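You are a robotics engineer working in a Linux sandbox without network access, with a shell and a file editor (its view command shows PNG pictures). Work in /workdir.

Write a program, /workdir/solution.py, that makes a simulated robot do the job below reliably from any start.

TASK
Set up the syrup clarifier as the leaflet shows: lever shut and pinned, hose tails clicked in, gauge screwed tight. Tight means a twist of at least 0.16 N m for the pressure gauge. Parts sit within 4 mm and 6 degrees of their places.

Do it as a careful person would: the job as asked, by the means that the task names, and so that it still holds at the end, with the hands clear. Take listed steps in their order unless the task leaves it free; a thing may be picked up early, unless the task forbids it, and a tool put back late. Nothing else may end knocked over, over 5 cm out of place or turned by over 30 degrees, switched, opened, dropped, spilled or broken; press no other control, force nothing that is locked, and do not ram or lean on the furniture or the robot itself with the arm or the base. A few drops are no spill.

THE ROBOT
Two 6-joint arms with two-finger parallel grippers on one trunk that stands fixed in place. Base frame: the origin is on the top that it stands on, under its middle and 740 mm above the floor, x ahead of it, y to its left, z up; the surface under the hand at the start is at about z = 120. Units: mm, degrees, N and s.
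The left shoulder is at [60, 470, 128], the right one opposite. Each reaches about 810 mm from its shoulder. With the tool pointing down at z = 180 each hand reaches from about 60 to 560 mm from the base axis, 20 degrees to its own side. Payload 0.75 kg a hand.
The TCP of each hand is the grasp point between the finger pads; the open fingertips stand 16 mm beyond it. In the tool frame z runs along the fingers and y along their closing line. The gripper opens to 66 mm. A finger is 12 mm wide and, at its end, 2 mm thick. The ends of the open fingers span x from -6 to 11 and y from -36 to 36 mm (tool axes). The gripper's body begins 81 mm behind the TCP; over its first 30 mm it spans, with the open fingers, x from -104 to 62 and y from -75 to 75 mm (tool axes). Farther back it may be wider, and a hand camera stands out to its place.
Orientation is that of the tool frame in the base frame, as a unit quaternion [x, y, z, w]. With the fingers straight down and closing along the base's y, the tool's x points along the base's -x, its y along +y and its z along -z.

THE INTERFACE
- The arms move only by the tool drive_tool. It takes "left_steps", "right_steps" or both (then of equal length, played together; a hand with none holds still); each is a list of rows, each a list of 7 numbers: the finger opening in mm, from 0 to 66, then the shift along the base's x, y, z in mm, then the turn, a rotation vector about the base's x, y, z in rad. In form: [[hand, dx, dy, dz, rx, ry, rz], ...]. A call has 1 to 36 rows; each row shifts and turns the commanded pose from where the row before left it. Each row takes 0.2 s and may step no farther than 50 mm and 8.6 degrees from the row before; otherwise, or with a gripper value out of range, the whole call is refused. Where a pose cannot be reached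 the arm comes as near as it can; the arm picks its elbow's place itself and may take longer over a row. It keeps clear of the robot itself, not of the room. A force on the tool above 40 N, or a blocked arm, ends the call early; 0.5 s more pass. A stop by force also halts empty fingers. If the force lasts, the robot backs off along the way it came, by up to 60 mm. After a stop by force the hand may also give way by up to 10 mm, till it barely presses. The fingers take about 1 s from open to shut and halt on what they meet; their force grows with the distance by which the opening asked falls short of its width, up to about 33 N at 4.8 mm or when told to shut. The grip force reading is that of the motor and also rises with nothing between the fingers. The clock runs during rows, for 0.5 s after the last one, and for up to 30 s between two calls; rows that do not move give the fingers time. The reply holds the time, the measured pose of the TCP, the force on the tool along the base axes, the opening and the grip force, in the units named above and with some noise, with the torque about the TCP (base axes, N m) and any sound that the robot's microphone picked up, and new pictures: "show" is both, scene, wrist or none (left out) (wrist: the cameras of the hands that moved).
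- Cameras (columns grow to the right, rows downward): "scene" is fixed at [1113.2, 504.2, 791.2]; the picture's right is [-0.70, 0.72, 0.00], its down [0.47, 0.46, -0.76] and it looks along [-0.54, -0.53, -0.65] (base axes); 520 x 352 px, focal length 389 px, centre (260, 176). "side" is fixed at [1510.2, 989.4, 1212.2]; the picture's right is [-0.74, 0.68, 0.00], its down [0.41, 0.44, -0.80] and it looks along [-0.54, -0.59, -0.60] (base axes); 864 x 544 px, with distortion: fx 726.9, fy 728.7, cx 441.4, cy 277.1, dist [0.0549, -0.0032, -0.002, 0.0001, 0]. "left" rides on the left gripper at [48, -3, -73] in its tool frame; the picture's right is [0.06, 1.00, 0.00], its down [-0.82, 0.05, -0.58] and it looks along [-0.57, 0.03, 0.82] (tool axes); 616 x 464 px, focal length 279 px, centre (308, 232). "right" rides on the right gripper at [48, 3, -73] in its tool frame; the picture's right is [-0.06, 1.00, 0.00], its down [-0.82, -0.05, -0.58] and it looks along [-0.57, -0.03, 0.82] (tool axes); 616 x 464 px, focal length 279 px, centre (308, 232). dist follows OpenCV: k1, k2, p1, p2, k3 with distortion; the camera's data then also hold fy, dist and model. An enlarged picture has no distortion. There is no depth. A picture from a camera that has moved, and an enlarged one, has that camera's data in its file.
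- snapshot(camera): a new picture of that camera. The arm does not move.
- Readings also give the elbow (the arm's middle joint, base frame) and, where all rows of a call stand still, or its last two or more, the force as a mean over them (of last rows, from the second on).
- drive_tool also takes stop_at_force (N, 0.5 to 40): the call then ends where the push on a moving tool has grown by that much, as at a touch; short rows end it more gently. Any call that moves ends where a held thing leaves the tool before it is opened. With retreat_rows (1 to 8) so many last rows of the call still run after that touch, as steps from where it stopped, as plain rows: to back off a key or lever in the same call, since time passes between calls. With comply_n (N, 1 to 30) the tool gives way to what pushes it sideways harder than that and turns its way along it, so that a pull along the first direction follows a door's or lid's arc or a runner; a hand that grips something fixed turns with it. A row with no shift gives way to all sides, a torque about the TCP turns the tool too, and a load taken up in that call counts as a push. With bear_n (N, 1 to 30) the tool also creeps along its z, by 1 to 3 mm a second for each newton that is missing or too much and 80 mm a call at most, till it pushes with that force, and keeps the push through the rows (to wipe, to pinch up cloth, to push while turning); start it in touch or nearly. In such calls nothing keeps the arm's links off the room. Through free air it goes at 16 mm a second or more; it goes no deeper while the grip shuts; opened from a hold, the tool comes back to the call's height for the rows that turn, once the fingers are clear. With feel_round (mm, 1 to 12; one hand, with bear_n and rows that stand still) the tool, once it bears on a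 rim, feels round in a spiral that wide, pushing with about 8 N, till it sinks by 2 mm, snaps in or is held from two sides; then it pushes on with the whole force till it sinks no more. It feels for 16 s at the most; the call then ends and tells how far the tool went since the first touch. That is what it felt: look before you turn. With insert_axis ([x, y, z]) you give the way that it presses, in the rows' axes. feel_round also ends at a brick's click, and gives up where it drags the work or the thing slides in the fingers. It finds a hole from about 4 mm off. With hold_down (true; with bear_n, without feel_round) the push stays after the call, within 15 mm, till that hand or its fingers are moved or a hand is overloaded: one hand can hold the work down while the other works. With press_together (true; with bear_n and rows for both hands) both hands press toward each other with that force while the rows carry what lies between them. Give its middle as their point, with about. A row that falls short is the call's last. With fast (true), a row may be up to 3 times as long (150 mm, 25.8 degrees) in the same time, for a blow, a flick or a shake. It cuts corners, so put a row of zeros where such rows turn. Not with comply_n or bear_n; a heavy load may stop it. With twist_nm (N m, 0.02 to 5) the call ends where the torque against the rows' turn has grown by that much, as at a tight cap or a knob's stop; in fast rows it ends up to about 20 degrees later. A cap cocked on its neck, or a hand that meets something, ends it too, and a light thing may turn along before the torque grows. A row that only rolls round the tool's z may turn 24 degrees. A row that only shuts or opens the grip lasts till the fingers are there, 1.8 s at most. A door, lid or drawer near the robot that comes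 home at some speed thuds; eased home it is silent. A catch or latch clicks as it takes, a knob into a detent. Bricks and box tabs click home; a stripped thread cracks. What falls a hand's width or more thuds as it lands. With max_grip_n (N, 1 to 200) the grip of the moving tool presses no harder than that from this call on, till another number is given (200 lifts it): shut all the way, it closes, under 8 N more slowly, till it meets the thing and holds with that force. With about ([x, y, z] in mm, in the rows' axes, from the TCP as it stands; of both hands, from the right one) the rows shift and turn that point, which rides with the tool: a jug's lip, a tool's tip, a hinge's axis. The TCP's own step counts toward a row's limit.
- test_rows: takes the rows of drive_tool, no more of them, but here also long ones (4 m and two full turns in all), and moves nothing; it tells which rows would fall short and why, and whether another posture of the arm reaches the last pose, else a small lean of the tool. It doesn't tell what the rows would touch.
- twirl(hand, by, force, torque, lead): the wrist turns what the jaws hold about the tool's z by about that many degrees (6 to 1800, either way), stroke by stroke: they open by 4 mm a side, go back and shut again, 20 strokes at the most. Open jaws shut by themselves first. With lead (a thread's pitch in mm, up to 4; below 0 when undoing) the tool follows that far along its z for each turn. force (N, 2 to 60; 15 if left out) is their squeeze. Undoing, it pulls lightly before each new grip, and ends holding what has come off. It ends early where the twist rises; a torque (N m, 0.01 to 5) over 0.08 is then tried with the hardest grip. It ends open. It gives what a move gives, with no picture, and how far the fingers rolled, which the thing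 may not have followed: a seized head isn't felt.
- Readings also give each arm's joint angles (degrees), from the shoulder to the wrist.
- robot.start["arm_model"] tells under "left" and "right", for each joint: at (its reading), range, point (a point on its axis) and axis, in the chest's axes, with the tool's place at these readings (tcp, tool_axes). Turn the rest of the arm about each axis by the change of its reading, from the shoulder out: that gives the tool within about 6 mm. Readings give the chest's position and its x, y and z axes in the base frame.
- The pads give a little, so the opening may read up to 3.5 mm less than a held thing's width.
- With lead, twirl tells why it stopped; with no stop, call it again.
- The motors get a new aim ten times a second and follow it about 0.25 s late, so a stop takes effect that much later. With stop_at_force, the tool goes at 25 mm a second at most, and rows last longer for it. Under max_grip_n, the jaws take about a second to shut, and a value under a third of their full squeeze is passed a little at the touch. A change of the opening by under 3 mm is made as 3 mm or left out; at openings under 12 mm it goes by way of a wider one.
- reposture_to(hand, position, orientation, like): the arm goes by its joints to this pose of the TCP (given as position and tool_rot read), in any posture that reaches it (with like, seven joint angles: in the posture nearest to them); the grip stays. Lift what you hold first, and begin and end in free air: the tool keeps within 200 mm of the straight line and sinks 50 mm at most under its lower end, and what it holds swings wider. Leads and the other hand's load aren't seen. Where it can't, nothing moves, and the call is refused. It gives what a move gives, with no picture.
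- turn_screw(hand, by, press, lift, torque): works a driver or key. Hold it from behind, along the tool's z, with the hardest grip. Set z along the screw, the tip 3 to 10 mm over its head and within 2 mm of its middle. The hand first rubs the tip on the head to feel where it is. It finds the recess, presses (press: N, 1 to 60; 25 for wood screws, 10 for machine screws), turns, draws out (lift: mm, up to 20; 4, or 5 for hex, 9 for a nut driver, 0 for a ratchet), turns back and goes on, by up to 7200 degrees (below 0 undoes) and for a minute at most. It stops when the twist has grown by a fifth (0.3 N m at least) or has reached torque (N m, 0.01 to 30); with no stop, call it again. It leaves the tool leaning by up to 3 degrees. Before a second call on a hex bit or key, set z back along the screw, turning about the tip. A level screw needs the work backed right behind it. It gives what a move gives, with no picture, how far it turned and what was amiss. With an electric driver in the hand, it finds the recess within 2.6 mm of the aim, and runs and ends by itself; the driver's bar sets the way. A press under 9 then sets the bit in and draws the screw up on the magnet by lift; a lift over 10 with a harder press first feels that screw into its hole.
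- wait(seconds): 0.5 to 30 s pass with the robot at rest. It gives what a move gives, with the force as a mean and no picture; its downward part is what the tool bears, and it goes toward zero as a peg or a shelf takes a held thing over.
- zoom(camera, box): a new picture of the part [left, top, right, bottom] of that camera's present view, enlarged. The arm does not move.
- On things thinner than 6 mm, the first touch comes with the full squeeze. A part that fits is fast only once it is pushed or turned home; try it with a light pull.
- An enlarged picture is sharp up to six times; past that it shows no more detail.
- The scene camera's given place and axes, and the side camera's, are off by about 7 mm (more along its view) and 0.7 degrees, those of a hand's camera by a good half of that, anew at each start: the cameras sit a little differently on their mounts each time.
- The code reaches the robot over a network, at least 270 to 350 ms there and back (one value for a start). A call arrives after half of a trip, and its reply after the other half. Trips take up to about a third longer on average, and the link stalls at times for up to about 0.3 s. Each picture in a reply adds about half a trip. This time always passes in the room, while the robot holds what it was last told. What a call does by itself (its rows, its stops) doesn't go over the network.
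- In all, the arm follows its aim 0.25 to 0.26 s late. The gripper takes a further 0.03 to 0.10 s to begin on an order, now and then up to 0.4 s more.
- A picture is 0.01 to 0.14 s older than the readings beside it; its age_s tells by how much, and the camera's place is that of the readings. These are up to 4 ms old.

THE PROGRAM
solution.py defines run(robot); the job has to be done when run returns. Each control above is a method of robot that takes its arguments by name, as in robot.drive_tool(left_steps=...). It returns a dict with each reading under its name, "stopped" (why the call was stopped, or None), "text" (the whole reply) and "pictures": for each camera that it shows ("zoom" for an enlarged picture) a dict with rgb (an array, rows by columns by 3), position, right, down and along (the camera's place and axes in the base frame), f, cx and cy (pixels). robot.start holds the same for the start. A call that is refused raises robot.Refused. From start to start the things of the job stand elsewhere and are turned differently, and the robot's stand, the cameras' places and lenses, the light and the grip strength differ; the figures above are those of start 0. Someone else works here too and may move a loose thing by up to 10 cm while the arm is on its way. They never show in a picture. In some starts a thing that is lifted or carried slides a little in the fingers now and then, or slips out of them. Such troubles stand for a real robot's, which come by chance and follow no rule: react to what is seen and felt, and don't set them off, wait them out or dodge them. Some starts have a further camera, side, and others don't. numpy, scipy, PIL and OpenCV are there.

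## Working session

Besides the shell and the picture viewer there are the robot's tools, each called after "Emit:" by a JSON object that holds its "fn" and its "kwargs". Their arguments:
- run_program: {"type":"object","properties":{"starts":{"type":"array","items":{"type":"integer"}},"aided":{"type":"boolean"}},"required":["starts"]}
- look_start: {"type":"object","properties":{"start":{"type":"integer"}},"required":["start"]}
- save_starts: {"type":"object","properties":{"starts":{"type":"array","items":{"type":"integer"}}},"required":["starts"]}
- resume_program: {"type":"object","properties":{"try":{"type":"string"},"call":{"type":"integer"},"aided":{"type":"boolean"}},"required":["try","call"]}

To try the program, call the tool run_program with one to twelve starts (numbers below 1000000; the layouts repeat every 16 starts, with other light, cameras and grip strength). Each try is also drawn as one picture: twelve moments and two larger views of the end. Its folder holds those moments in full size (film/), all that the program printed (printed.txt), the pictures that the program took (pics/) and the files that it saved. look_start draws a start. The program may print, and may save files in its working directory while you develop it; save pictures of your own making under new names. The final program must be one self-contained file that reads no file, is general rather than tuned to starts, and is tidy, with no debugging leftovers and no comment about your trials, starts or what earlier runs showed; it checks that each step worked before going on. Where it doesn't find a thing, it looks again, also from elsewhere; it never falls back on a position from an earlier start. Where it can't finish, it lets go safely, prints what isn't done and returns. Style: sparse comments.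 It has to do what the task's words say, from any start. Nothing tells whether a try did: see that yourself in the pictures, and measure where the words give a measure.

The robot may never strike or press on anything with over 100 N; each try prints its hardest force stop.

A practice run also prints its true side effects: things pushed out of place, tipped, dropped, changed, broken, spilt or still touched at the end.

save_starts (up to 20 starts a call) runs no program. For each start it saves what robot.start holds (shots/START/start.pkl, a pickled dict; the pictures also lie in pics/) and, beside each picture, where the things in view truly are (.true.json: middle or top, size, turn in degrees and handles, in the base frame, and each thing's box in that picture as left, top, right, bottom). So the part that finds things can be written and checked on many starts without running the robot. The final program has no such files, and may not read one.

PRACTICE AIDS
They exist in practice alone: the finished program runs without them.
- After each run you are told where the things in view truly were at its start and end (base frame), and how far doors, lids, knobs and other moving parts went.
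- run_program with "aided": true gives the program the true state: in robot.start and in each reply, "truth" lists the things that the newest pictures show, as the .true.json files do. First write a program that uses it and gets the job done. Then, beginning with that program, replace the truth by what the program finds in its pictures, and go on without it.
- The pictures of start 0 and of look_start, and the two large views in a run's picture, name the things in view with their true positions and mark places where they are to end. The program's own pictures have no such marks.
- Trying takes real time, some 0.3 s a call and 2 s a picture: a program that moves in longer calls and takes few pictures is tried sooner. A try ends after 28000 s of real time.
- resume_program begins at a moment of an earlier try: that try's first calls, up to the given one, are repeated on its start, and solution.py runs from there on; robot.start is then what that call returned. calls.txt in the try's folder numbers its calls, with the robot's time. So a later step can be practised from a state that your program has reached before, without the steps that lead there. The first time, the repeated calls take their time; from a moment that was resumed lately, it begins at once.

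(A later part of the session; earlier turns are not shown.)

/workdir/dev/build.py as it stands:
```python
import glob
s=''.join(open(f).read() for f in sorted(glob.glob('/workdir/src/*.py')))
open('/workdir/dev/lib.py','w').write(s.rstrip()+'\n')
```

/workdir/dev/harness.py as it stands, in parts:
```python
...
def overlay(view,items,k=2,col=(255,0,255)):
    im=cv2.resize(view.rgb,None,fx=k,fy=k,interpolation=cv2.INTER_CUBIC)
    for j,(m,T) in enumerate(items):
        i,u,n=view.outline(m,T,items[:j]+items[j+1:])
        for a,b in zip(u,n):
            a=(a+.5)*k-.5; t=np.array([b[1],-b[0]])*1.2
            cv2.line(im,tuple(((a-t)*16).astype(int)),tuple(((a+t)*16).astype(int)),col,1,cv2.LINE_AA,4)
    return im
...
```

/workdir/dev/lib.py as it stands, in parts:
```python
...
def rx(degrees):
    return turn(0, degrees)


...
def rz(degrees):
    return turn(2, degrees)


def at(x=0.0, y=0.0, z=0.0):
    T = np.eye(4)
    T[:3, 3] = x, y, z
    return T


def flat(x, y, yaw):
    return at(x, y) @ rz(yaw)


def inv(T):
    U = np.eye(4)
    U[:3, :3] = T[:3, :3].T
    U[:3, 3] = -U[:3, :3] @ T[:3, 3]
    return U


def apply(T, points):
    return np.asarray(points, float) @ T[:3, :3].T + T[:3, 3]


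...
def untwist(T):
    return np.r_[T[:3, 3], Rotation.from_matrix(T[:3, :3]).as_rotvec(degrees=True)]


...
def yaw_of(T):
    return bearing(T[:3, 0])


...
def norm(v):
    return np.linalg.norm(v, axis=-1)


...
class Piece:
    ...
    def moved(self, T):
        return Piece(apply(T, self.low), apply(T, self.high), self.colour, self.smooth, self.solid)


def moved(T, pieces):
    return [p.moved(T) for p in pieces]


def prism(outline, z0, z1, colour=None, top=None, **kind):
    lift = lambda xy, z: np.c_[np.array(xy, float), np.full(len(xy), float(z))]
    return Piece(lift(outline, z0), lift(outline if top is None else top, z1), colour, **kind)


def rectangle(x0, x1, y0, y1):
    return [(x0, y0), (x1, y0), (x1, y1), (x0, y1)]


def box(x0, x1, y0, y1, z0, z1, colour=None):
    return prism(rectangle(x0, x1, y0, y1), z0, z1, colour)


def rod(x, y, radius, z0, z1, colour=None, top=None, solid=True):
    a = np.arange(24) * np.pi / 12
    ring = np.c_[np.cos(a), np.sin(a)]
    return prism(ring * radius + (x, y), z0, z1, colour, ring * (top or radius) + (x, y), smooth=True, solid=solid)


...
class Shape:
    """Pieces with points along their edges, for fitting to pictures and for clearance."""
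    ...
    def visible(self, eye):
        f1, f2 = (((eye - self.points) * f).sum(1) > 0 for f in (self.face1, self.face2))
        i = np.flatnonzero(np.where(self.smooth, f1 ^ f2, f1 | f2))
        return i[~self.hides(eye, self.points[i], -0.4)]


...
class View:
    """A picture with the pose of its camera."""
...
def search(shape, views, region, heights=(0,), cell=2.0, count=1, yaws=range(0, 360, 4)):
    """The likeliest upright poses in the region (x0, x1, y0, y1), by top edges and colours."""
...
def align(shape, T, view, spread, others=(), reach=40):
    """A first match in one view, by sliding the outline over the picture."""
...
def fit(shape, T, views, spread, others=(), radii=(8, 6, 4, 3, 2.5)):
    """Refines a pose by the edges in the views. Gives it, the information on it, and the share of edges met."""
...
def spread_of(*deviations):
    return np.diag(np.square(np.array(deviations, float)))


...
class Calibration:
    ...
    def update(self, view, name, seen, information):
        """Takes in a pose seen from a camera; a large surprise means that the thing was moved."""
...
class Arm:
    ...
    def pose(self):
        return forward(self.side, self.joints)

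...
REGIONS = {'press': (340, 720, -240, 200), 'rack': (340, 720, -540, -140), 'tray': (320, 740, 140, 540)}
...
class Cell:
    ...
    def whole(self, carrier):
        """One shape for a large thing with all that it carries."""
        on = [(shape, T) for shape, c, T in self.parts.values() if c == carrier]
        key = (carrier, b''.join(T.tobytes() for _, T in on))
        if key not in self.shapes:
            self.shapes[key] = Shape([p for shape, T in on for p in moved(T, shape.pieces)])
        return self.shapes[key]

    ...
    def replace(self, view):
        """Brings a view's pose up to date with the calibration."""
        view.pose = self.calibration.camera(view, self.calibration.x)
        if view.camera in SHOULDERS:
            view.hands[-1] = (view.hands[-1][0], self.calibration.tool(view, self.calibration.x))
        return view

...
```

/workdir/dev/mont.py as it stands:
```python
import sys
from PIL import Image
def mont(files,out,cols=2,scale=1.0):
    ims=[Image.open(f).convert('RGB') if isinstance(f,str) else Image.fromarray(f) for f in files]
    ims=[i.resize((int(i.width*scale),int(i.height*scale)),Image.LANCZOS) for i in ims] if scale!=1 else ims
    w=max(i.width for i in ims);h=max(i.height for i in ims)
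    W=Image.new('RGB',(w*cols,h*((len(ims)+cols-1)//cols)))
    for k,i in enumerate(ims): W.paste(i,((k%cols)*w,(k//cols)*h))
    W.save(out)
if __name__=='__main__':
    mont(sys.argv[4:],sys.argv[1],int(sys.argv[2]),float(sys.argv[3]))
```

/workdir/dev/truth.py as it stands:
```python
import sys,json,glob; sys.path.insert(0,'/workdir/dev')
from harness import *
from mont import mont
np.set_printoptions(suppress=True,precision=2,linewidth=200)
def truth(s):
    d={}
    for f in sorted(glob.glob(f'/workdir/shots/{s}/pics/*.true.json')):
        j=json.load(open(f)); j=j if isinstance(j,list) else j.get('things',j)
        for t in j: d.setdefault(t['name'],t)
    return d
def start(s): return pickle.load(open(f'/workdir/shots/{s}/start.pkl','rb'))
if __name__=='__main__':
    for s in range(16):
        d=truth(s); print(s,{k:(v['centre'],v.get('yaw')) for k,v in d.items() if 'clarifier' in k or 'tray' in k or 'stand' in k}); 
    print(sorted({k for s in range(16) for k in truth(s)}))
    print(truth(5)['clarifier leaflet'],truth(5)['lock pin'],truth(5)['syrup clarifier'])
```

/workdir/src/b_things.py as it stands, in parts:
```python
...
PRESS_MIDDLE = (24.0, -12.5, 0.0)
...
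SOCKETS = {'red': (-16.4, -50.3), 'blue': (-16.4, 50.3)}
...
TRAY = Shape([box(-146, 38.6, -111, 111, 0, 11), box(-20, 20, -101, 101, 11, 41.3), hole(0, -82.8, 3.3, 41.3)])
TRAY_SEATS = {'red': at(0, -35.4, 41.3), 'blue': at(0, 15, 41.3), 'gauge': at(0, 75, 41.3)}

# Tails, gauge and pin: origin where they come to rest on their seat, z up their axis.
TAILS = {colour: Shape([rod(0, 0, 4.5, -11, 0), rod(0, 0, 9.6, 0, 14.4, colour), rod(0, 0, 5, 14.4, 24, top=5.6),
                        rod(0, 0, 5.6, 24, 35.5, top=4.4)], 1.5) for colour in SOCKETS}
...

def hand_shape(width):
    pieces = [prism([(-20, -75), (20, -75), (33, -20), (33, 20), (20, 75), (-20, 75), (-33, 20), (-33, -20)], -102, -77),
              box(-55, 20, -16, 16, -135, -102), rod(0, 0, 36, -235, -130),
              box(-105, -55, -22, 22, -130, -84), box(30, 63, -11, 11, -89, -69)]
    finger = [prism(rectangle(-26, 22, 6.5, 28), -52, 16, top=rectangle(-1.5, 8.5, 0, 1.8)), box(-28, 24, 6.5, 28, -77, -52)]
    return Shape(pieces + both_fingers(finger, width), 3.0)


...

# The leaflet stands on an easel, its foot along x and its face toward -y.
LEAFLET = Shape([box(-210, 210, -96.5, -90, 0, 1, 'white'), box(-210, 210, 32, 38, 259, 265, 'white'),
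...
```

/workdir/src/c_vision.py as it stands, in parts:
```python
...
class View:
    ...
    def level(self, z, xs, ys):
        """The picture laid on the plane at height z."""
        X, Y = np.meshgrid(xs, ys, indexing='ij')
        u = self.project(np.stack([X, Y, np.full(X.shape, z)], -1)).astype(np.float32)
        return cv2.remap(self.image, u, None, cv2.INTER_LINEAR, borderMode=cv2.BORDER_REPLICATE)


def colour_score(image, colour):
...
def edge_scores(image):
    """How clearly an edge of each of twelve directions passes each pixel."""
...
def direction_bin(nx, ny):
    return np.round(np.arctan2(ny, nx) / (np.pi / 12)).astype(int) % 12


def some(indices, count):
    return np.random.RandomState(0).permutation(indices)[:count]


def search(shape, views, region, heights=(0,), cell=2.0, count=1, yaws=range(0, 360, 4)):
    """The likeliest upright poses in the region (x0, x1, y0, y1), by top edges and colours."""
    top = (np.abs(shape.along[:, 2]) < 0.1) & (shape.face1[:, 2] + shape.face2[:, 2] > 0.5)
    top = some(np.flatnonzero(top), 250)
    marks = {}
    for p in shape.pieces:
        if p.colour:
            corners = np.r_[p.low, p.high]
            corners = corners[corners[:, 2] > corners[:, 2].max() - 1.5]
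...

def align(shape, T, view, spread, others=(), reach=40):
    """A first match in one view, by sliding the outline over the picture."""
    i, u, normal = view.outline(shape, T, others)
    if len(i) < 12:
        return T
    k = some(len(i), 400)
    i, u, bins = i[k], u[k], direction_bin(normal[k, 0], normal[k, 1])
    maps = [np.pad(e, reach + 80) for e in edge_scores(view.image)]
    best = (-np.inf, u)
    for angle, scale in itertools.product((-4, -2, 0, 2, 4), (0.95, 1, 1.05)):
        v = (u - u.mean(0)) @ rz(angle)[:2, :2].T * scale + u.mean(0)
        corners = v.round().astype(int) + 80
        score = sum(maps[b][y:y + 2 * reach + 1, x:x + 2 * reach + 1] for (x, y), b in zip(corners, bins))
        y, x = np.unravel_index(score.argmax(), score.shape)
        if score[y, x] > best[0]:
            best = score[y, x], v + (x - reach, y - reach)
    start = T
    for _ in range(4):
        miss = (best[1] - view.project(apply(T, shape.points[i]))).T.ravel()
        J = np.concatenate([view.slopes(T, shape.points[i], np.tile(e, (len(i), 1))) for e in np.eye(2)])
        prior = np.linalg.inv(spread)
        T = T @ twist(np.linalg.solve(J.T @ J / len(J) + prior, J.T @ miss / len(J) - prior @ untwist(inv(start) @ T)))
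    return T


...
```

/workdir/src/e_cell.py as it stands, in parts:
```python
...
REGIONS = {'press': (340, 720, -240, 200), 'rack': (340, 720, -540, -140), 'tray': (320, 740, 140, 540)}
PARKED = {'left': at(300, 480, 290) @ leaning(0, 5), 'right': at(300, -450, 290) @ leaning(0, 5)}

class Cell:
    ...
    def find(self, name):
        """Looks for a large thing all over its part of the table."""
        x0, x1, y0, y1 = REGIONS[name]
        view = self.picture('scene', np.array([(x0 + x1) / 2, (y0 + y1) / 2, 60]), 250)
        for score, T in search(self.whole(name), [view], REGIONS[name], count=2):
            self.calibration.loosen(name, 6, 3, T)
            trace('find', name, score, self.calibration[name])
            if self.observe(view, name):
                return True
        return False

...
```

View /workdir/pics/m.png

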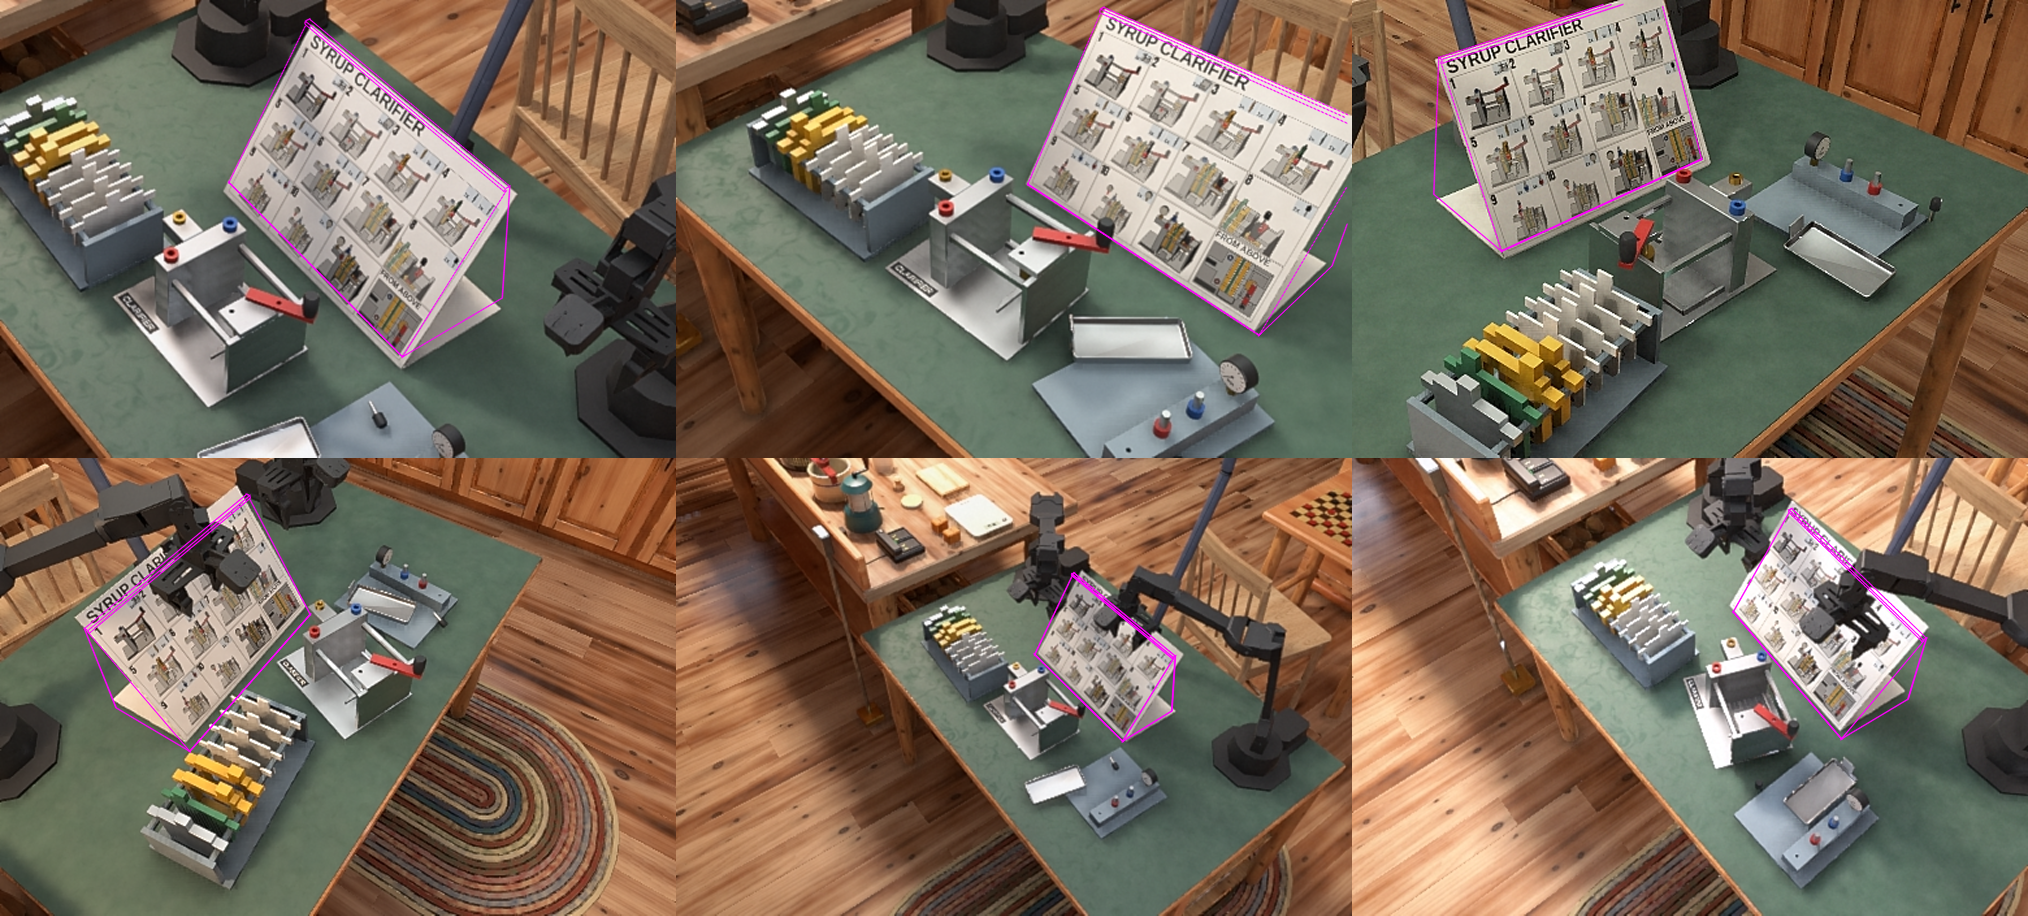

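```bash
cd /workdir; cat dev/dims.py; cat > dev/t17.py <<'E'
from truth import *
from PIL import Image
def load(f):
    j=json.load(open(f+'.json')); j=dict(j); j['rgb']=np.array(Image.open(f+'.png').convert('RGB')); return j
def leaf(top):
    return Shape([prism(rectangle(-210,210,-96.5,-92),0,265,'white',top=rectangle(-210,210,top,top+4)),box(-210,210,-92,96.5,0,3)],5.)
V=[View('scene',load(f)) for f in ('runs/012_start5/pics/013_zoom','runs/011_start0/pics/012_zoom','runs/011_start8/pics/012_zoom')]
out=[]
P=[flat(199,18,89),flat(251,121,87),flat(200,34,86)]
for top in (45,56,66,76,86):
    S=leaf(top); r=[]
    for v,T in zip(V,P):
        U=align(S,T,v,spread_of(15,15,2,.3,.3,2),reach=30)
        U,_,sh=fit(S,U,[v],spread_of(10,10,2,.3,.3,2)); r.append((round(sh,2),untwist(U).round(1)))
        if top in(56,76): out.append(overlay(v,[(S,U)],1.3))
    print(top,r)
mont(out,'pics/m.png',3,1)
E
python3 dev/t17.py
```

```text
from harness import *
from scipy.spatial import cKDTree
from mont import mont
np.set_printoptions(suppress=True,linewidth=200,precision=2)
def dims(build,d,T,views,step=1.,radii=(14,10,8,6,5,4,3,3,2.5,2.5),others=(),fixed=(),prior=1.,pose_sd=(5,5,5,3,3,3),viewsd=(.5,.5,.5,.1,.1,.1)):
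    d=dict(d); K=[k for k in d if k not in fixed]; n=len(K)
    for r in radii:
        S=Shape(build(**d),step); D=[]
        for k in K:
            S2=Shape(build(**{**d,k:d[k]+.02}),step); j=cKDTree(S2.points).query(S.points)[1]; dd=(S2.points[j]-S.points)/.02
            dd[norm(dd)>60]=0; dd-=S.along*(dd*S.along).sum(1)[:,None]; dd[norm(dd)>3]=0; D.append(dd)
        D=np.array(D); Js=[];ms=[];ws=[]
        for vi,v in enumerate(views):
            i,u,nn=v.outline(S,T,others); g=v.slopes(T,S.points[i],nn); m,w=v.edges(u,nn,r)
            J=np.zeros((len(i),n+6+6*len(views))); J[:,:n]=np.einsum('kij,ij->ik',D[:,i],g[:,:3]); J[:,n:n+6]=g; J[:,n+6+6*vi:n+12+6*vi]=g
            Js.append(J);ms.append(m);ws.append(w/r**2*2)
        J=np.concatenate(Js);m=np.concatenate(ms);w=np.concatenate(ws);x=np.zeros(J.shape[1])
        pr=np.diag(1/np.r_[[prior]*n,pose_sd,np.tile(viewsd,len(views))]**2)
        for _ in range(6):
            W=w/(1+((m-J@x)/(.3*r))**2)**2; x=np.linalg.solve(J.T@(J*W[:,None])+pr,J.T@(W*m))
        for k,e in zip(K,x): d[k]+=e
        for vi,v in enumerate(views): v.pose=T@twist(-x[n+6+6*vi:n+12+6*vi])@inv(T)@v.pose
        T=T@twist(x[n:n+6])
    print({k:round(float(v),1) for k,v in d.items()},np.mean((np.abs(m-J@x)<1)&(w>0)).round(2),untwist(T))
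    return d,T,Shape(build(**d),step)
45 [(0.66, array([189.3,  24.6,  -0.3,  -0.3,   0.1,  88.5])), (0.7, array([241.9, 124.6,  -4.6,   0.2,   0.1,  86.2])), (0.83, array([187.3,  26.5,   0.4,   0.1,  -0.1,  86.1]))]
56 [(0.69, array([189.7,  21.4,  -0.1,  -0.1,   0.5,  88.8])), (0.69, array([241.5, 125.1,  -4.4,   0.4,  -0.4,  85.7])), (0.9, array([194.3,  25.2,  -0.9,  -0.2,   0.1,  86. ]))]
66 [(0.67, array([201.5,  25.5,  -0.6,   0.3,   0. ,  89. ])), (0.64, array([243.8, 125. ,  -2.1,   0.6,  -0.4,  85.8])), (0.75, array([204.1,  24.4,  -1. ,   0.1,   0.1,  85.4]))]
76 [(0.53, array([210.1,  25.4,  -1.7,   0.2,   0.1,  89.2])), (0.49, array([243.9, 124.3,  -2.2,   0.5,  -0.4,  85.8])), (0.53, array([194.3,  26.2,  -1.1,  -0.1,   0.1,  86. ]))]
86 [(0.47, array([221.8,  25.1,  -0.9,  -0. ,   0.1,  89.1])), (0.52, array([287.6, 124.1,  -3.2,  -0.1,   0.2,  87.7])), (0.5, array([193.8,  26.2,  -1.7,  -0.2,   0. ,  86. ]))]
```

View /workdir/pics/m.png

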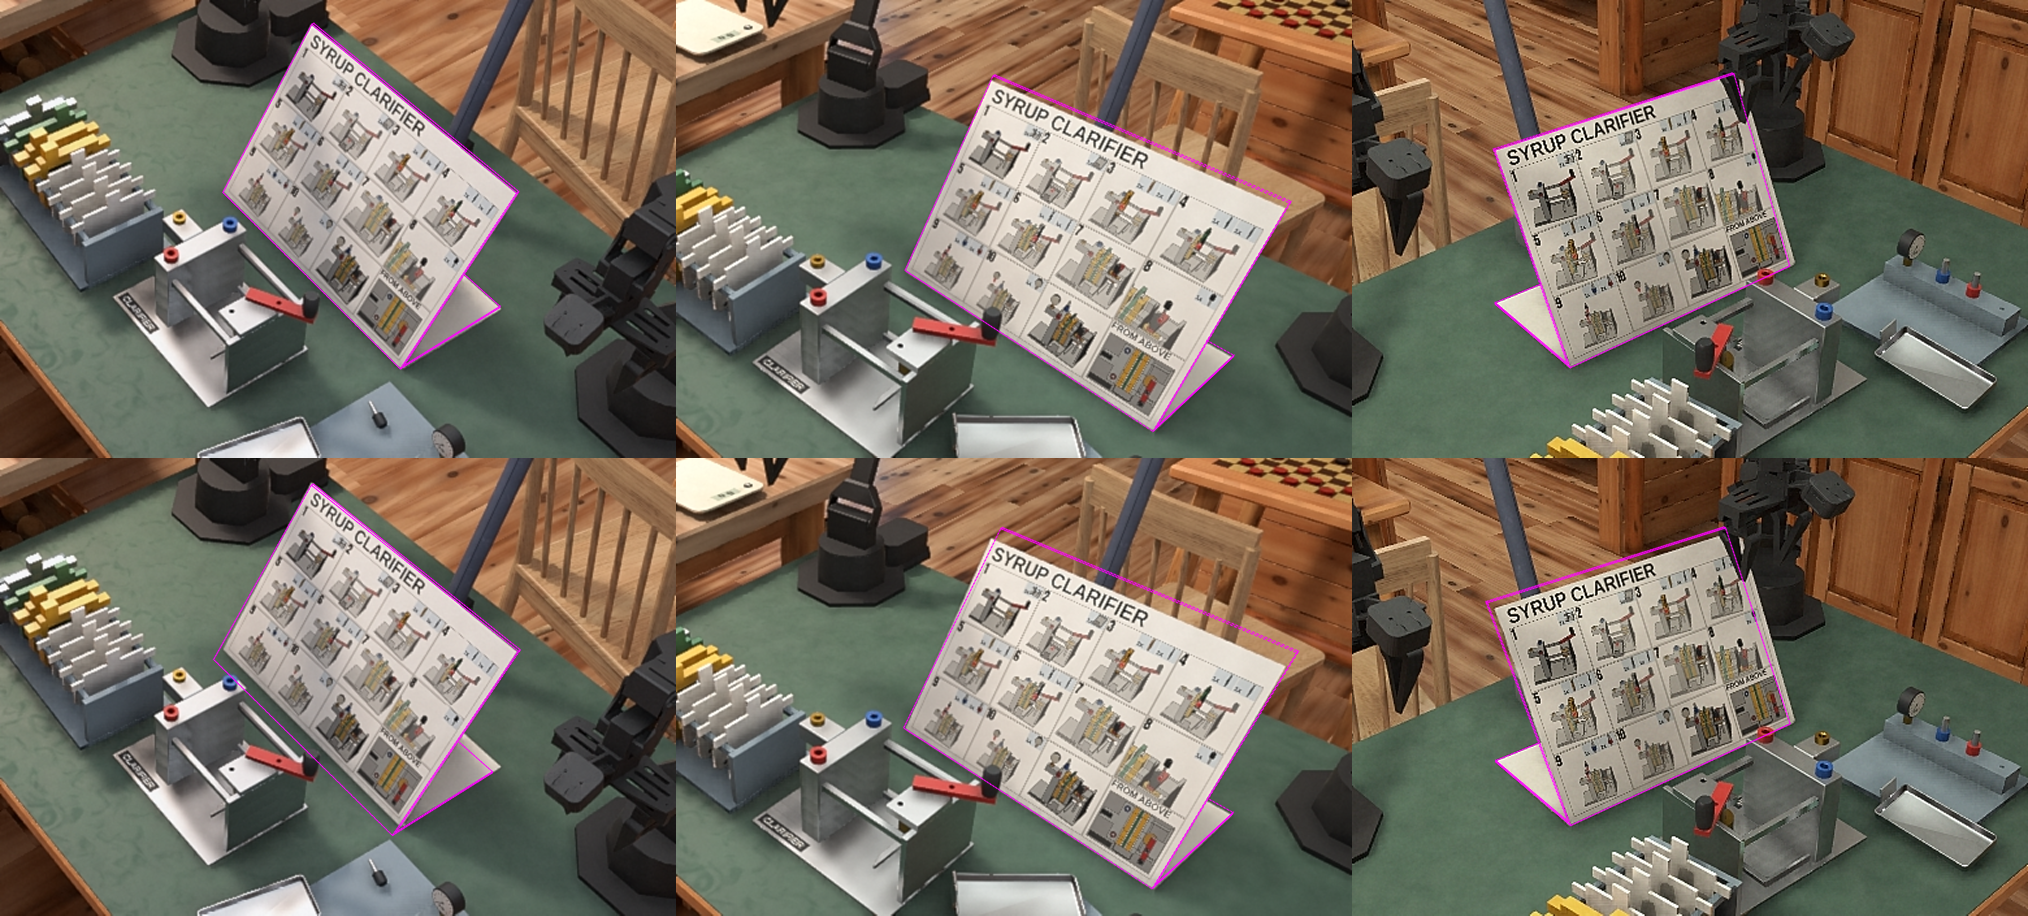

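```bash
cd /workdir; python3 - <<'E'
import re
s=open('src/b_things.py').read()
s=s.replace("'blue': at(0, 15, 41.3), 'gauge': at(0, 75, 41.3)","'blue': at(0, 15.2, 41.3), 'gauge': at(0, 75.9, 41.3)")
a=s.index("TAILS = {"); b=s.index("def hand_shape")
s=s[:a]+'''TAILS = {colour: Shape([rod(0, 0, 4.5, -11, 0), rod(0, 0, 9.5, 0, 14.2, colour), rod(0, 0, 5.6, 14.2, 21.7),
                        rod(0, 0, 5.6, 21.7, 28.3, top=4.5), rod(0, 0, 5.6, 28.3, 35.5, top=4.5)], 1.5) for colour in SOCKETS}
GAUGE = Shape([rod(0, 0, 4.5, -8, 0), rod(0, 0, 6.5, 0, 14, 'yellow'),
               rod(0, 0, 20.9, -10, 10, 'black').moved(at(z=34.4) @ rx(90))], 1.5)
PIN = Shape([rod(0, 0, 1.6, -24.3, -21.2, top=2.8), rod(0, 0, 2.8, -21.2, 0), rod(0, 0, 8.1, 0, 15.2, 'black'),
             rod(0, 0, 8.1, 15.2, 18.3, top=6)], 1.0)

# The pan: origin under its middle, y toward its nose.
PAN = Shape([box(-33.4, 33.4, -75.4, 75.4, 0, 1.3), box(-33.4, -32.1, -73, 73, 1.3, 12.6), box(32.1, 33.4, -73, 73, 1.3, 12.6),
             box(-31, 31, 74.1, 75.4, 1.3, 12.6), box(-31, 31, -75.4, -74.1, 1.3, 12.6), box(-15, 15, -78, -75.4, 2, 39.5)], 2.0)
PAN_HOME = at(36.8, -21.4, 5.2)


'''+s[b:]
a=s.index("# The leaflet stands")
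s=s[:a]+'''FOREARM_SHAPE = Shape([rod(0, 0, 30, -30, 330)], 15.0)

# The leaflet leans on a foot along x, its face toward -y.
LEAFLET = Shape([prism(rectangle(-210, 210, -96.5, -92), 0, 265, 'white', top=rectangle(-210, 210, 55, 59)),
                 box(-210, 210, -92, 96.5, 0, 3)], 5.0)
'''
open('src/b_things.py','w').write(s)
E
python3 dev/build.py; cat > dev/layouts.py <<'E'
from truth import *
L={}; out=[]
for s in range(16):
    st=start(s); v=View('scene',st['pictures']['scene'])
    class R: start=st
    c=Cell(R); d={}
    for name in REGIONS:
        sh=c.whole(name); T=search(sh,[v],REGIONS[name])[0][1]
        T,_,share=fit(sh,T,[v],spread_of(6,6,.5,.1,.1,3)); d[name]=T
    T=search(LEAFLET,[v],(120,360,-200,250),cell=3,yaws=range(60,122,2))[0][1]
    T,_,share=fit(LEAFLET,T,[v],spread_of(8,8,.5,.1,.1,2)); d['leaflet']=T
    out.append(overlay(v,[(LEAFLET,T)],1))
    t=truth(s)['syrup clarifier']; off=np.array(t['centre'][:2])-apply(d['press'],PRESS_MIDDLE)[:2]
    L[s]={k:flat(T[0,3]+off[0],T[1,3]+off[1],yaw_of(T)) for k,T in d.items()}
    print(s,off,round(share,2),{k:untwist(T)[[0,1,5]].round().tolist() for k,T in L[s].items()},flush=True)
pickle.dump(L,open('dev/layouts.pkl','wb')); mont(out,'pics/m.png',4,.9)
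E
python3 dev/layouts.py
```

```text
0 [ 5.35 -6.86] 0.61 {'press': [527.0, -19.0, 88.0], 'rack': [560.0, -283.0, 89.0], 'tray': [570.0, 336.0, 74.0], 'leaflet': [273.0, 119.0, 88.0]}
1 [-11.22 -12.23] 0.3 {'press': [557.0, 29.0, 168.0], 'rack': [529.0, -267.0, 86.0], 'tray': [558.0, 346.0, 92.0], 'leaflet': [261.0, -16.0, 98.0]}
2 [ 19.81 -13.2 ] 0.37 {'press': [478.0, 52.0, -19.0], 'rack': [485.0, -288.0, 99.0], 'tray': [481.0, 334.0, 86.0], 'leaflet': [247.0, -61.0, 86.0]}
3 [-24.25 -12.06] 0.9 {'press': [526.0, -125.0, 85.0], 'rack': [565.0, -390.0, 89.0], 'tray': [545.0, 251.0, 85.0], 'leaflet': [228.0, -76.0, 71.0]}
4 [26.09  5.82] 0.88 {'press': [502.0, -77.0, 94.0], 'rack': [550.0, -356.0, 96.0], 'tray': [564.0, 303.0, 90.0], 'leaflet': [227.0, 57.0, 80.0]}
5 [ 7.75 -4.36] 0.85 {'press': [455.0, -21.0, 89.0], 'rack': [499.0, -298.0, 86.0], 'tray': [449.0, 379.0, 87.0], 'leaflet': [198.0, 20.0, 88.0]}
6 [ 6.9  16.44] 0.4 {'press': [434.0, 5.0, 68.0], 'rack': [500.0, -300.0, 91.0], 'tray': [507.0, 347.0, 91.0], 'leaflet': [193.0, 20.0, 84.0]}
7 [ 8.85 -6.07] 0.46 {'press': [503.0, -64.0, 87.0], 'rack': [552.0, -346.0, 86.0], 'tray': [505.0, 313.0, 92.0], 'leaflet': [314.0, -56.0, 61.0]}
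8 [17.5  -8.14] 0.9 {'press': [504.0, -18.0, -92.0], 'rack': [558.0, -354.0, 98.0], 'tray': [555.0, 300.0, 91.0], 'leaflet': [213.0, 16.0, 86.0]}
9 [7.65 2.21] 0.84 {'press': [511.0, -8.0, -3.0], 'rack': [535.0, -289.0, 90.0], 'tray': [536.0, 336.0, 89.0], 'leaflet': [242.0, -65.0, 86.0]}
10 [11.07 10.56] 0.28 {'press': [549.0, -13.0, 167.0], 'rack': [525.0, -335.0, 94.0], 'tray': [557.0, 306.0, 80.0], 'leaflet': [310.0, 53.0, 84.0]}
11 [ 8.77 -3.94] 0.86 {'press': [543.0, -27.0, -172.0], 'rack': [537.0, -309.0, 86.0], 'tray': [553.0, 335.0, 86.0], 'leaflet': [223.0, -124.0, 80.0]}
12 [-6.4   4.63] 0.45 {'press': [509.0, 1.0, 75.0], 'rack': [540.0, -299.0, 93.0], 'tray': [523.0, 393.0, 86.0], 'leaflet': [292.0, -88.0, 78.0]}
13 [10.6  -5.82] 0.82 {'press': [529.0, 30.0, 92.0], 'rack': [517.0, -244.0, 85.0], 'tray': [525.0, 388.0, 94.0], 'leaflet': [257.0, 85.0, 85.0]}
14 [26.37 18.67] 0.66 {'press': [455.0, -62.0, 104.0], 'rack': [512.0, -349.0, 90.0], 'tray': [512.0, 353.0, 86.0], 'leaflet': [175.0, 13.0, 93.0]}
15 [-11.11 -14.07] 0.38 {'press': [530.0, -41.0, 24.0], 'rack': [543.0, -335.0, 92.0], 'tray': [521.0, 291.0, 94.0], 'leaflet': [268.0, 88.0, 99.0]}
```

View /workdir/pics/m.png

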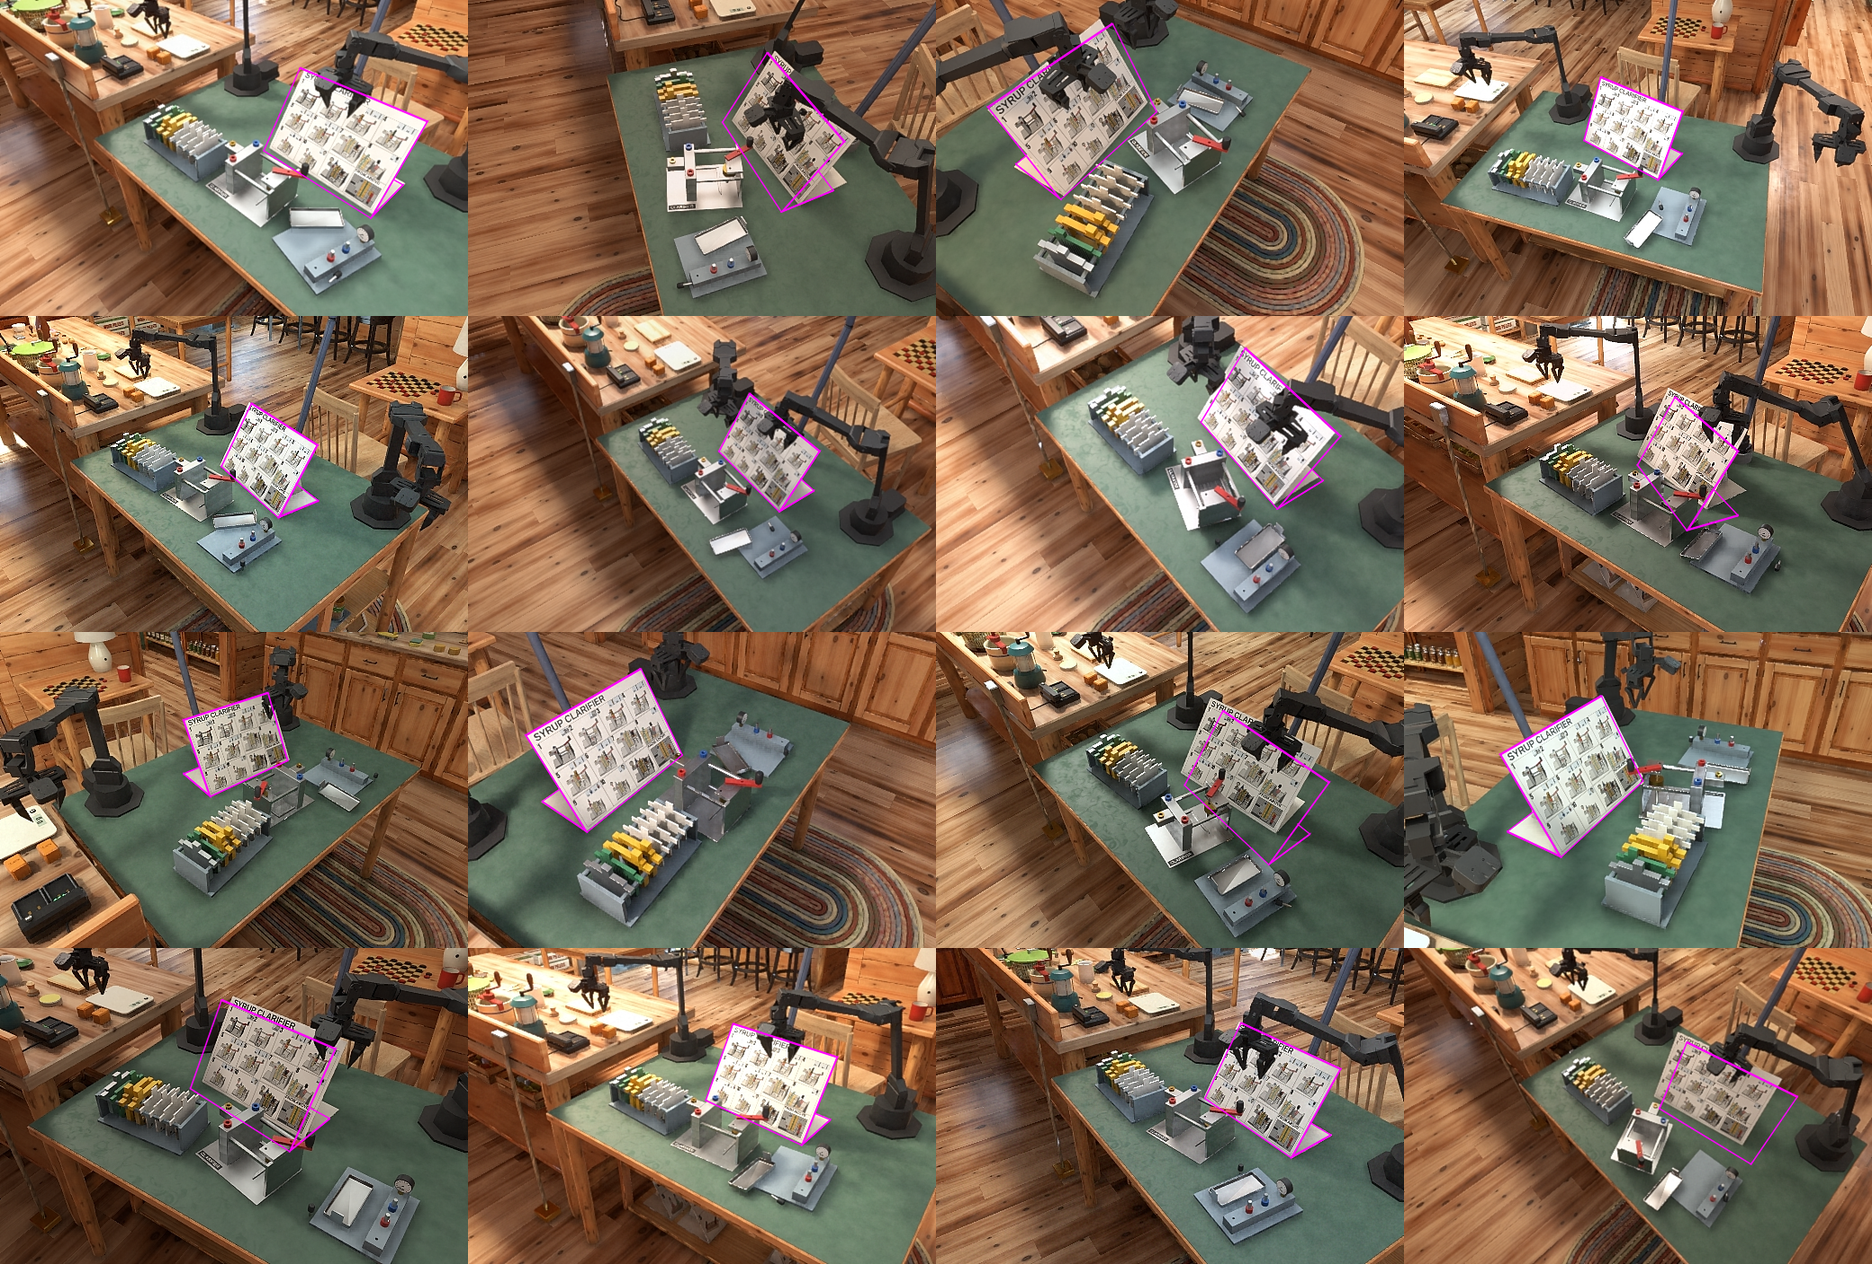

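```bash
cd /workdir; python3 - <<'E'
s=open('src/c_vision.py').read()
a=s.index("def search("); b=s.index("def align(")
s=s[:a]+'''def search(shape, view, region, stances, cell=2.0, count=1):
    """The likeliest poses in the region (x0, x1, y0, y1) of the table, by edges and colours."""
    eye = view.pose[:3, 3] - (np.mean(region[:2]), np.mean(region[2:]), 0)
    marks = {}
    for p in shape.pieces:
        if p.colour:
            corners = np.r_[p.low, p.high]
            marks.setdefault(p.colour, []).extend(0.5 * (corners[::1 + len(corners) // 9] + corners.mean(0)))
    pad, pitch = int(max(norm(apply(T, shape.skin)[:, :2]).max() for T in stances[:4]) / cell) + 16, 4 * cell
    xs, ys = (np.arange(a - pad * cell, b + pad * cell, cell) for a, b in (region[:2], region[2:]))
    nx, ny = len(xs) - 2 * pad, len(ys) - 2 * pad
    maps = {}

    def layer(z, kind):
        if (z, kind) not in maps:
            image = view.level(z, xs, ys)
            if isinstance(kind, str):
                maps[z, kind] = cv2.blur(colour_score(image, kind), (3, 3))
            else:
                maps.update({(z, k): e for k, e in enumerate(edge_scores(image))})
        return maps[z, kind]

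    found = []
    for T in stances:
        i = some(shape.visible(apply(inv(T), eye)), 250)
        points, along = apply(T, shape.points[i]), shape.along[i] @ T[:3, :3].T
        along = along - (points - eye) * along[:, 2:] / (points - eye)[:, 2:]
        groups = [(points, direction_bin(along[:, 0], -along[:, 1]), 3.0 / len(i))]
        groups += [(apply(T, m), [c] * len(m), 1.0 / len(m) / len(marks)) for c, m in marks.items()]
        score = np.zeros((nx, ny), np.float32)
        for points, kinds, weight in groups:
            zs = pitch * np.round(points[:, 2:] / pitch)
            cells = np.round((points + (points - eye) * (zs - points[:, 2:]) / (points - eye)[:, 2:]) / cell).astype(int)
            part = np.zeros_like(score)
            for (i, j, _), z, kind in zip(np.clip(cells + pad, 0, 2 * pad), zs[:, 0], kinds):
                part += layer(z, kind)[i:i + nx, j:j + ny]
            score += weight * part
        i, j = np.unravel_index(score.argmax(), score.shape)
        found.append((float(score[i, j]), at(xs[i + pad], ys[j + pad]) @ T))
    best = []
    for score, T in sorted(found, key=lambda f: -f[0]):
        if len(best) < count and all(norm(untwist(inv(U) @ T)) > 20 for _, U in best):
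            best.append((score, T))
    return best


'''+s[b:]
open('src/c_vision.py','w').write(s)
s=open('src/e_cell.py').read()
s=s.replace("search(self.whole(name), [view], REGIONS[name], count=2)","search(self.whole(name), view, REGIONS[name], UPRIGHT, count=2)")
s=s.replace("PARKED = {","UPRIGHT = [rz(yaw) for yaw in range(0, 360, 4)]\nPARKED = {")
open('src/e_cell.py','w').write(s)
s=open('dev/layouts.py').read()
s=s.replace("T=search(sh,[v],REGIONS[name])[0][1]","t0=time.time(); f=search(sh,v,REGIONS[name],UPRIGHT,count=2); T=f[0][1]; print('   ',name,[round(x[0],2) for x in f],round(time.time()-t0,1),end='')")
s=s.replace("T=search(LEAFLET,[v],(120,360,-200,250),cell=3,yaws=range(60,122,2))[0][1]","f=search(LEAFLET,v,(120,360,-200,250),[rz(a) for a in range(60,122,2)],cell=3,count=2); T=f[0][1]; print([round(x[0],2) for x in f])")
open('dev/layouts.py','w').write(s)
E
python3 dev/build.py; python3 dev/layouts.py
```

```text
    press [1.38, 0.56] 2.4    rack [1.11, 0.75] 3.2    tray [1.12, 0.6] 1.3[1.91, 1.68]
0 [ 5.73 -6.93] 0.77 {'press': [527.0, -19.0, 88.0], 'rack': [560.0, -283.0, 89.0], 'tray': [570.0, 336.0, 74.0], 'leaflet': [252.0, 119.0, 86.0]}
    press [1.4, 0.71] 2.2    rack [1.08, 0.7] 3.2    tray [1.27, 0.57] 1.2[1.4, 1.17]
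1 [-11.22 -12.23] 0.67 {'press': [557.0, 29.0, 168.0], 'rack': [529.0, -267.0, 86.0], 'tray': [558.0, 346.0, 92.0], 'leaflet': [215.0, -25.0, 101.0]}
    press [1.87, 0.68] 2.3    rack [1.46, 0.92] 3.1    tray [1.3, 0.6] 1.2[1.89, 1.41]
2 [ 19.85 -13.23] 0.68 {'press': [478.0, 52.0, -19.0], 'rack': [485.0, -288.0, 99.0], 'tray': [481.0, 334.0, 86.0], 'leaflet': [224.0, -60.0, 94.0]}
    press [1.42, 0.45] 2.2    rack [1.35, 1.0] 3.2    tray [0.88, 0.52] 1.2[2.4, 1.63]
3 [-24.21 -12.  ] 0.9 {'press': [526.0, -125.0, 85.0], 'rack': [564.0, -391.0, 90.0], 'tray': [545.0, 251.0, 85.0], 'leaflet': [228.0, -76.0, 71.0]}
    press [1.27, 0.6] 2.2    rack [1.21, 0.85] 3.2    tray [1.22, 0.59] 1.3[2.28, 1.7]
4 [26.18  5.97] 0.87 {'press': [502.0, -77.0, 94.0], 'rack': [550.0, -357.0, 96.0], 'tray': [564.0, 303.0, 90.0], 'leaflet': [227.0, 57.0, 80.0]}
    press [1.21, 0.53] 2.2    rack [1.05, 0.76] 3.2    tray [0.95, 0.53] 1.3[2.24, 1.63]
5 [ 7.79 -4.23] 0.85 {'press': [455.0, -21.0, 89.0], 'rack': [498.0, -301.0, 87.0], 'tray': [449.0, 379.0, 87.0], 'leaflet': [198.0, 20.0, 88.0]}
    press [1.4, 0.54] 2.2    rack [1.18, 0.82] 3.2    tray [1.07, 0.68] 1.3[2.01, 1.56]
6 [ 6.91 16.46] 0.74 {'press': [434.0, 5.0, 68.0], 'rack': [500.0, -300.0, 91.0], 'tray': [507.0, 347.0, 90.0], 'leaflet': [191.0, 2.0, 84.0]}
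    press [1.44, 0.58] 2.2    rack [1.22, 0.81] 3.2    tray [1.15, 0.6] 1.3[2.04, 1.62]
7 [ 8.88 -6.04] 0.8 {'press': [503.0, -64.0, 87.0], 'rack': [551.0, -346.0, 86.0], 'tray': [505.0, 313.0, 92.0], 'leaflet': [215.0, -102.0, 74.0]}
    press [1.41, 0.57] 2.3    rack [1.54, 0.96] 3.1    tray [0.96, 0.62] 1.2[2.23, 1.63]
8 [17.62 -8.41] 0.91 {'press': [504.0, -18.0, -92.0], 'rack': [558.0, -354.0, 98.0], 'tray': [555.0, 301.0, 91.0], 'leaflet': [213.0, 16.0, 86.0]}
    press [1.53, 0.64] 2.2    rack [1.59, 1.04] 3.1    tray [1.13, 0.59] 1.2[2.41, 1.58]
9 [7.73 1.93] 0.85 {'press': [511.0, -8.0, -4.0], 'rack': [535.0, -289.0, 90.0], 'tray': [536.0, 336.0, 89.0], 'leaflet': [242.0, -65.0, 86.0]}
    press [1.65, 0.79] 2.1    rack [1.19, 0.74] 3.1    tray [1.17, 0.66] 1.2[2.1, 1.68]
10 [11.09 10.57] 0.86 {'press': [549.0, -13.0, 167.0], 'rack': [525.0, -335.0, 94.0], 'tray': [557.0, 306.0, 80.0], 'leaflet': [239.0, -23.0, 95.0]}
    press [1.4, 0.75] 2.2    rack [1.58, 1.1] 3.1    tray [0.94, 0.62] 1.2[2.38, 1.62]
11 [ 8.97 -4.96] 0.86 {'press': [543.0, -27.0, -172.0], 'rack': [537.0, -310.0, 86.0], 'tray': [553.0, 335.0, 86.0], 'leaflet': [223.0, -125.0, 80.0]}
    press [1.78, 0.64] 2.2    rack [1.48, 0.9] 3.2    tray [1.26, 0.67] 1.3[2.14, 1.54]
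12 [-6.37  4.66] 0.79 {'press': [509.0, 1.0, 75.0], 'rack': [540.0, -299.0, 93.0], 'tray': [523.0, 393.0, 86.0], 'leaflet': [241.0, -76.0, 79.0]}
    press [1.37, 0.6] 2.2    rack [1.12, 0.81] 3.2    tray [1.06, 0.68] 1.3[2.1, 1.66]
13 [10.83 -5.73] 0.82 {'press': [529.0, 30.0, 92.0], 'rack': [516.0, -245.0, 85.0], 'tray': [525.0, 388.0, 94.0], 'leaflet': [256.0, 85.0, 85.0]}
    press [1.59, 0.58] 2.2    rack [1.25, 0.94] 3.2    tray [1.41, 0.65] 1.3[2.16, 1.51]
14 [26.41 18.72] 0.7 {'press': [455.0, -62.0, 104.0], 'rack': [512.0, -349.0, 90.0], 'tray': [512.0, 353.0, 86.0], 'leaflet': [178.0, 11.0, 95.0]}
    press [1.07, 0.49] 2.2    rack [1.04, 0.78] 3.0    tray [0.94, 0.58] 1.2[1.71, 1.3]
15 [-11.03 -14.02] 0.7 {'press': [530.0, -41.0, 24.0], 'rack': [540.0, -343.0, 93.0], 'tray': [521.0, 291.0, 94.0], 'leaflet': [233.0, 19.0, 100.0]}
```

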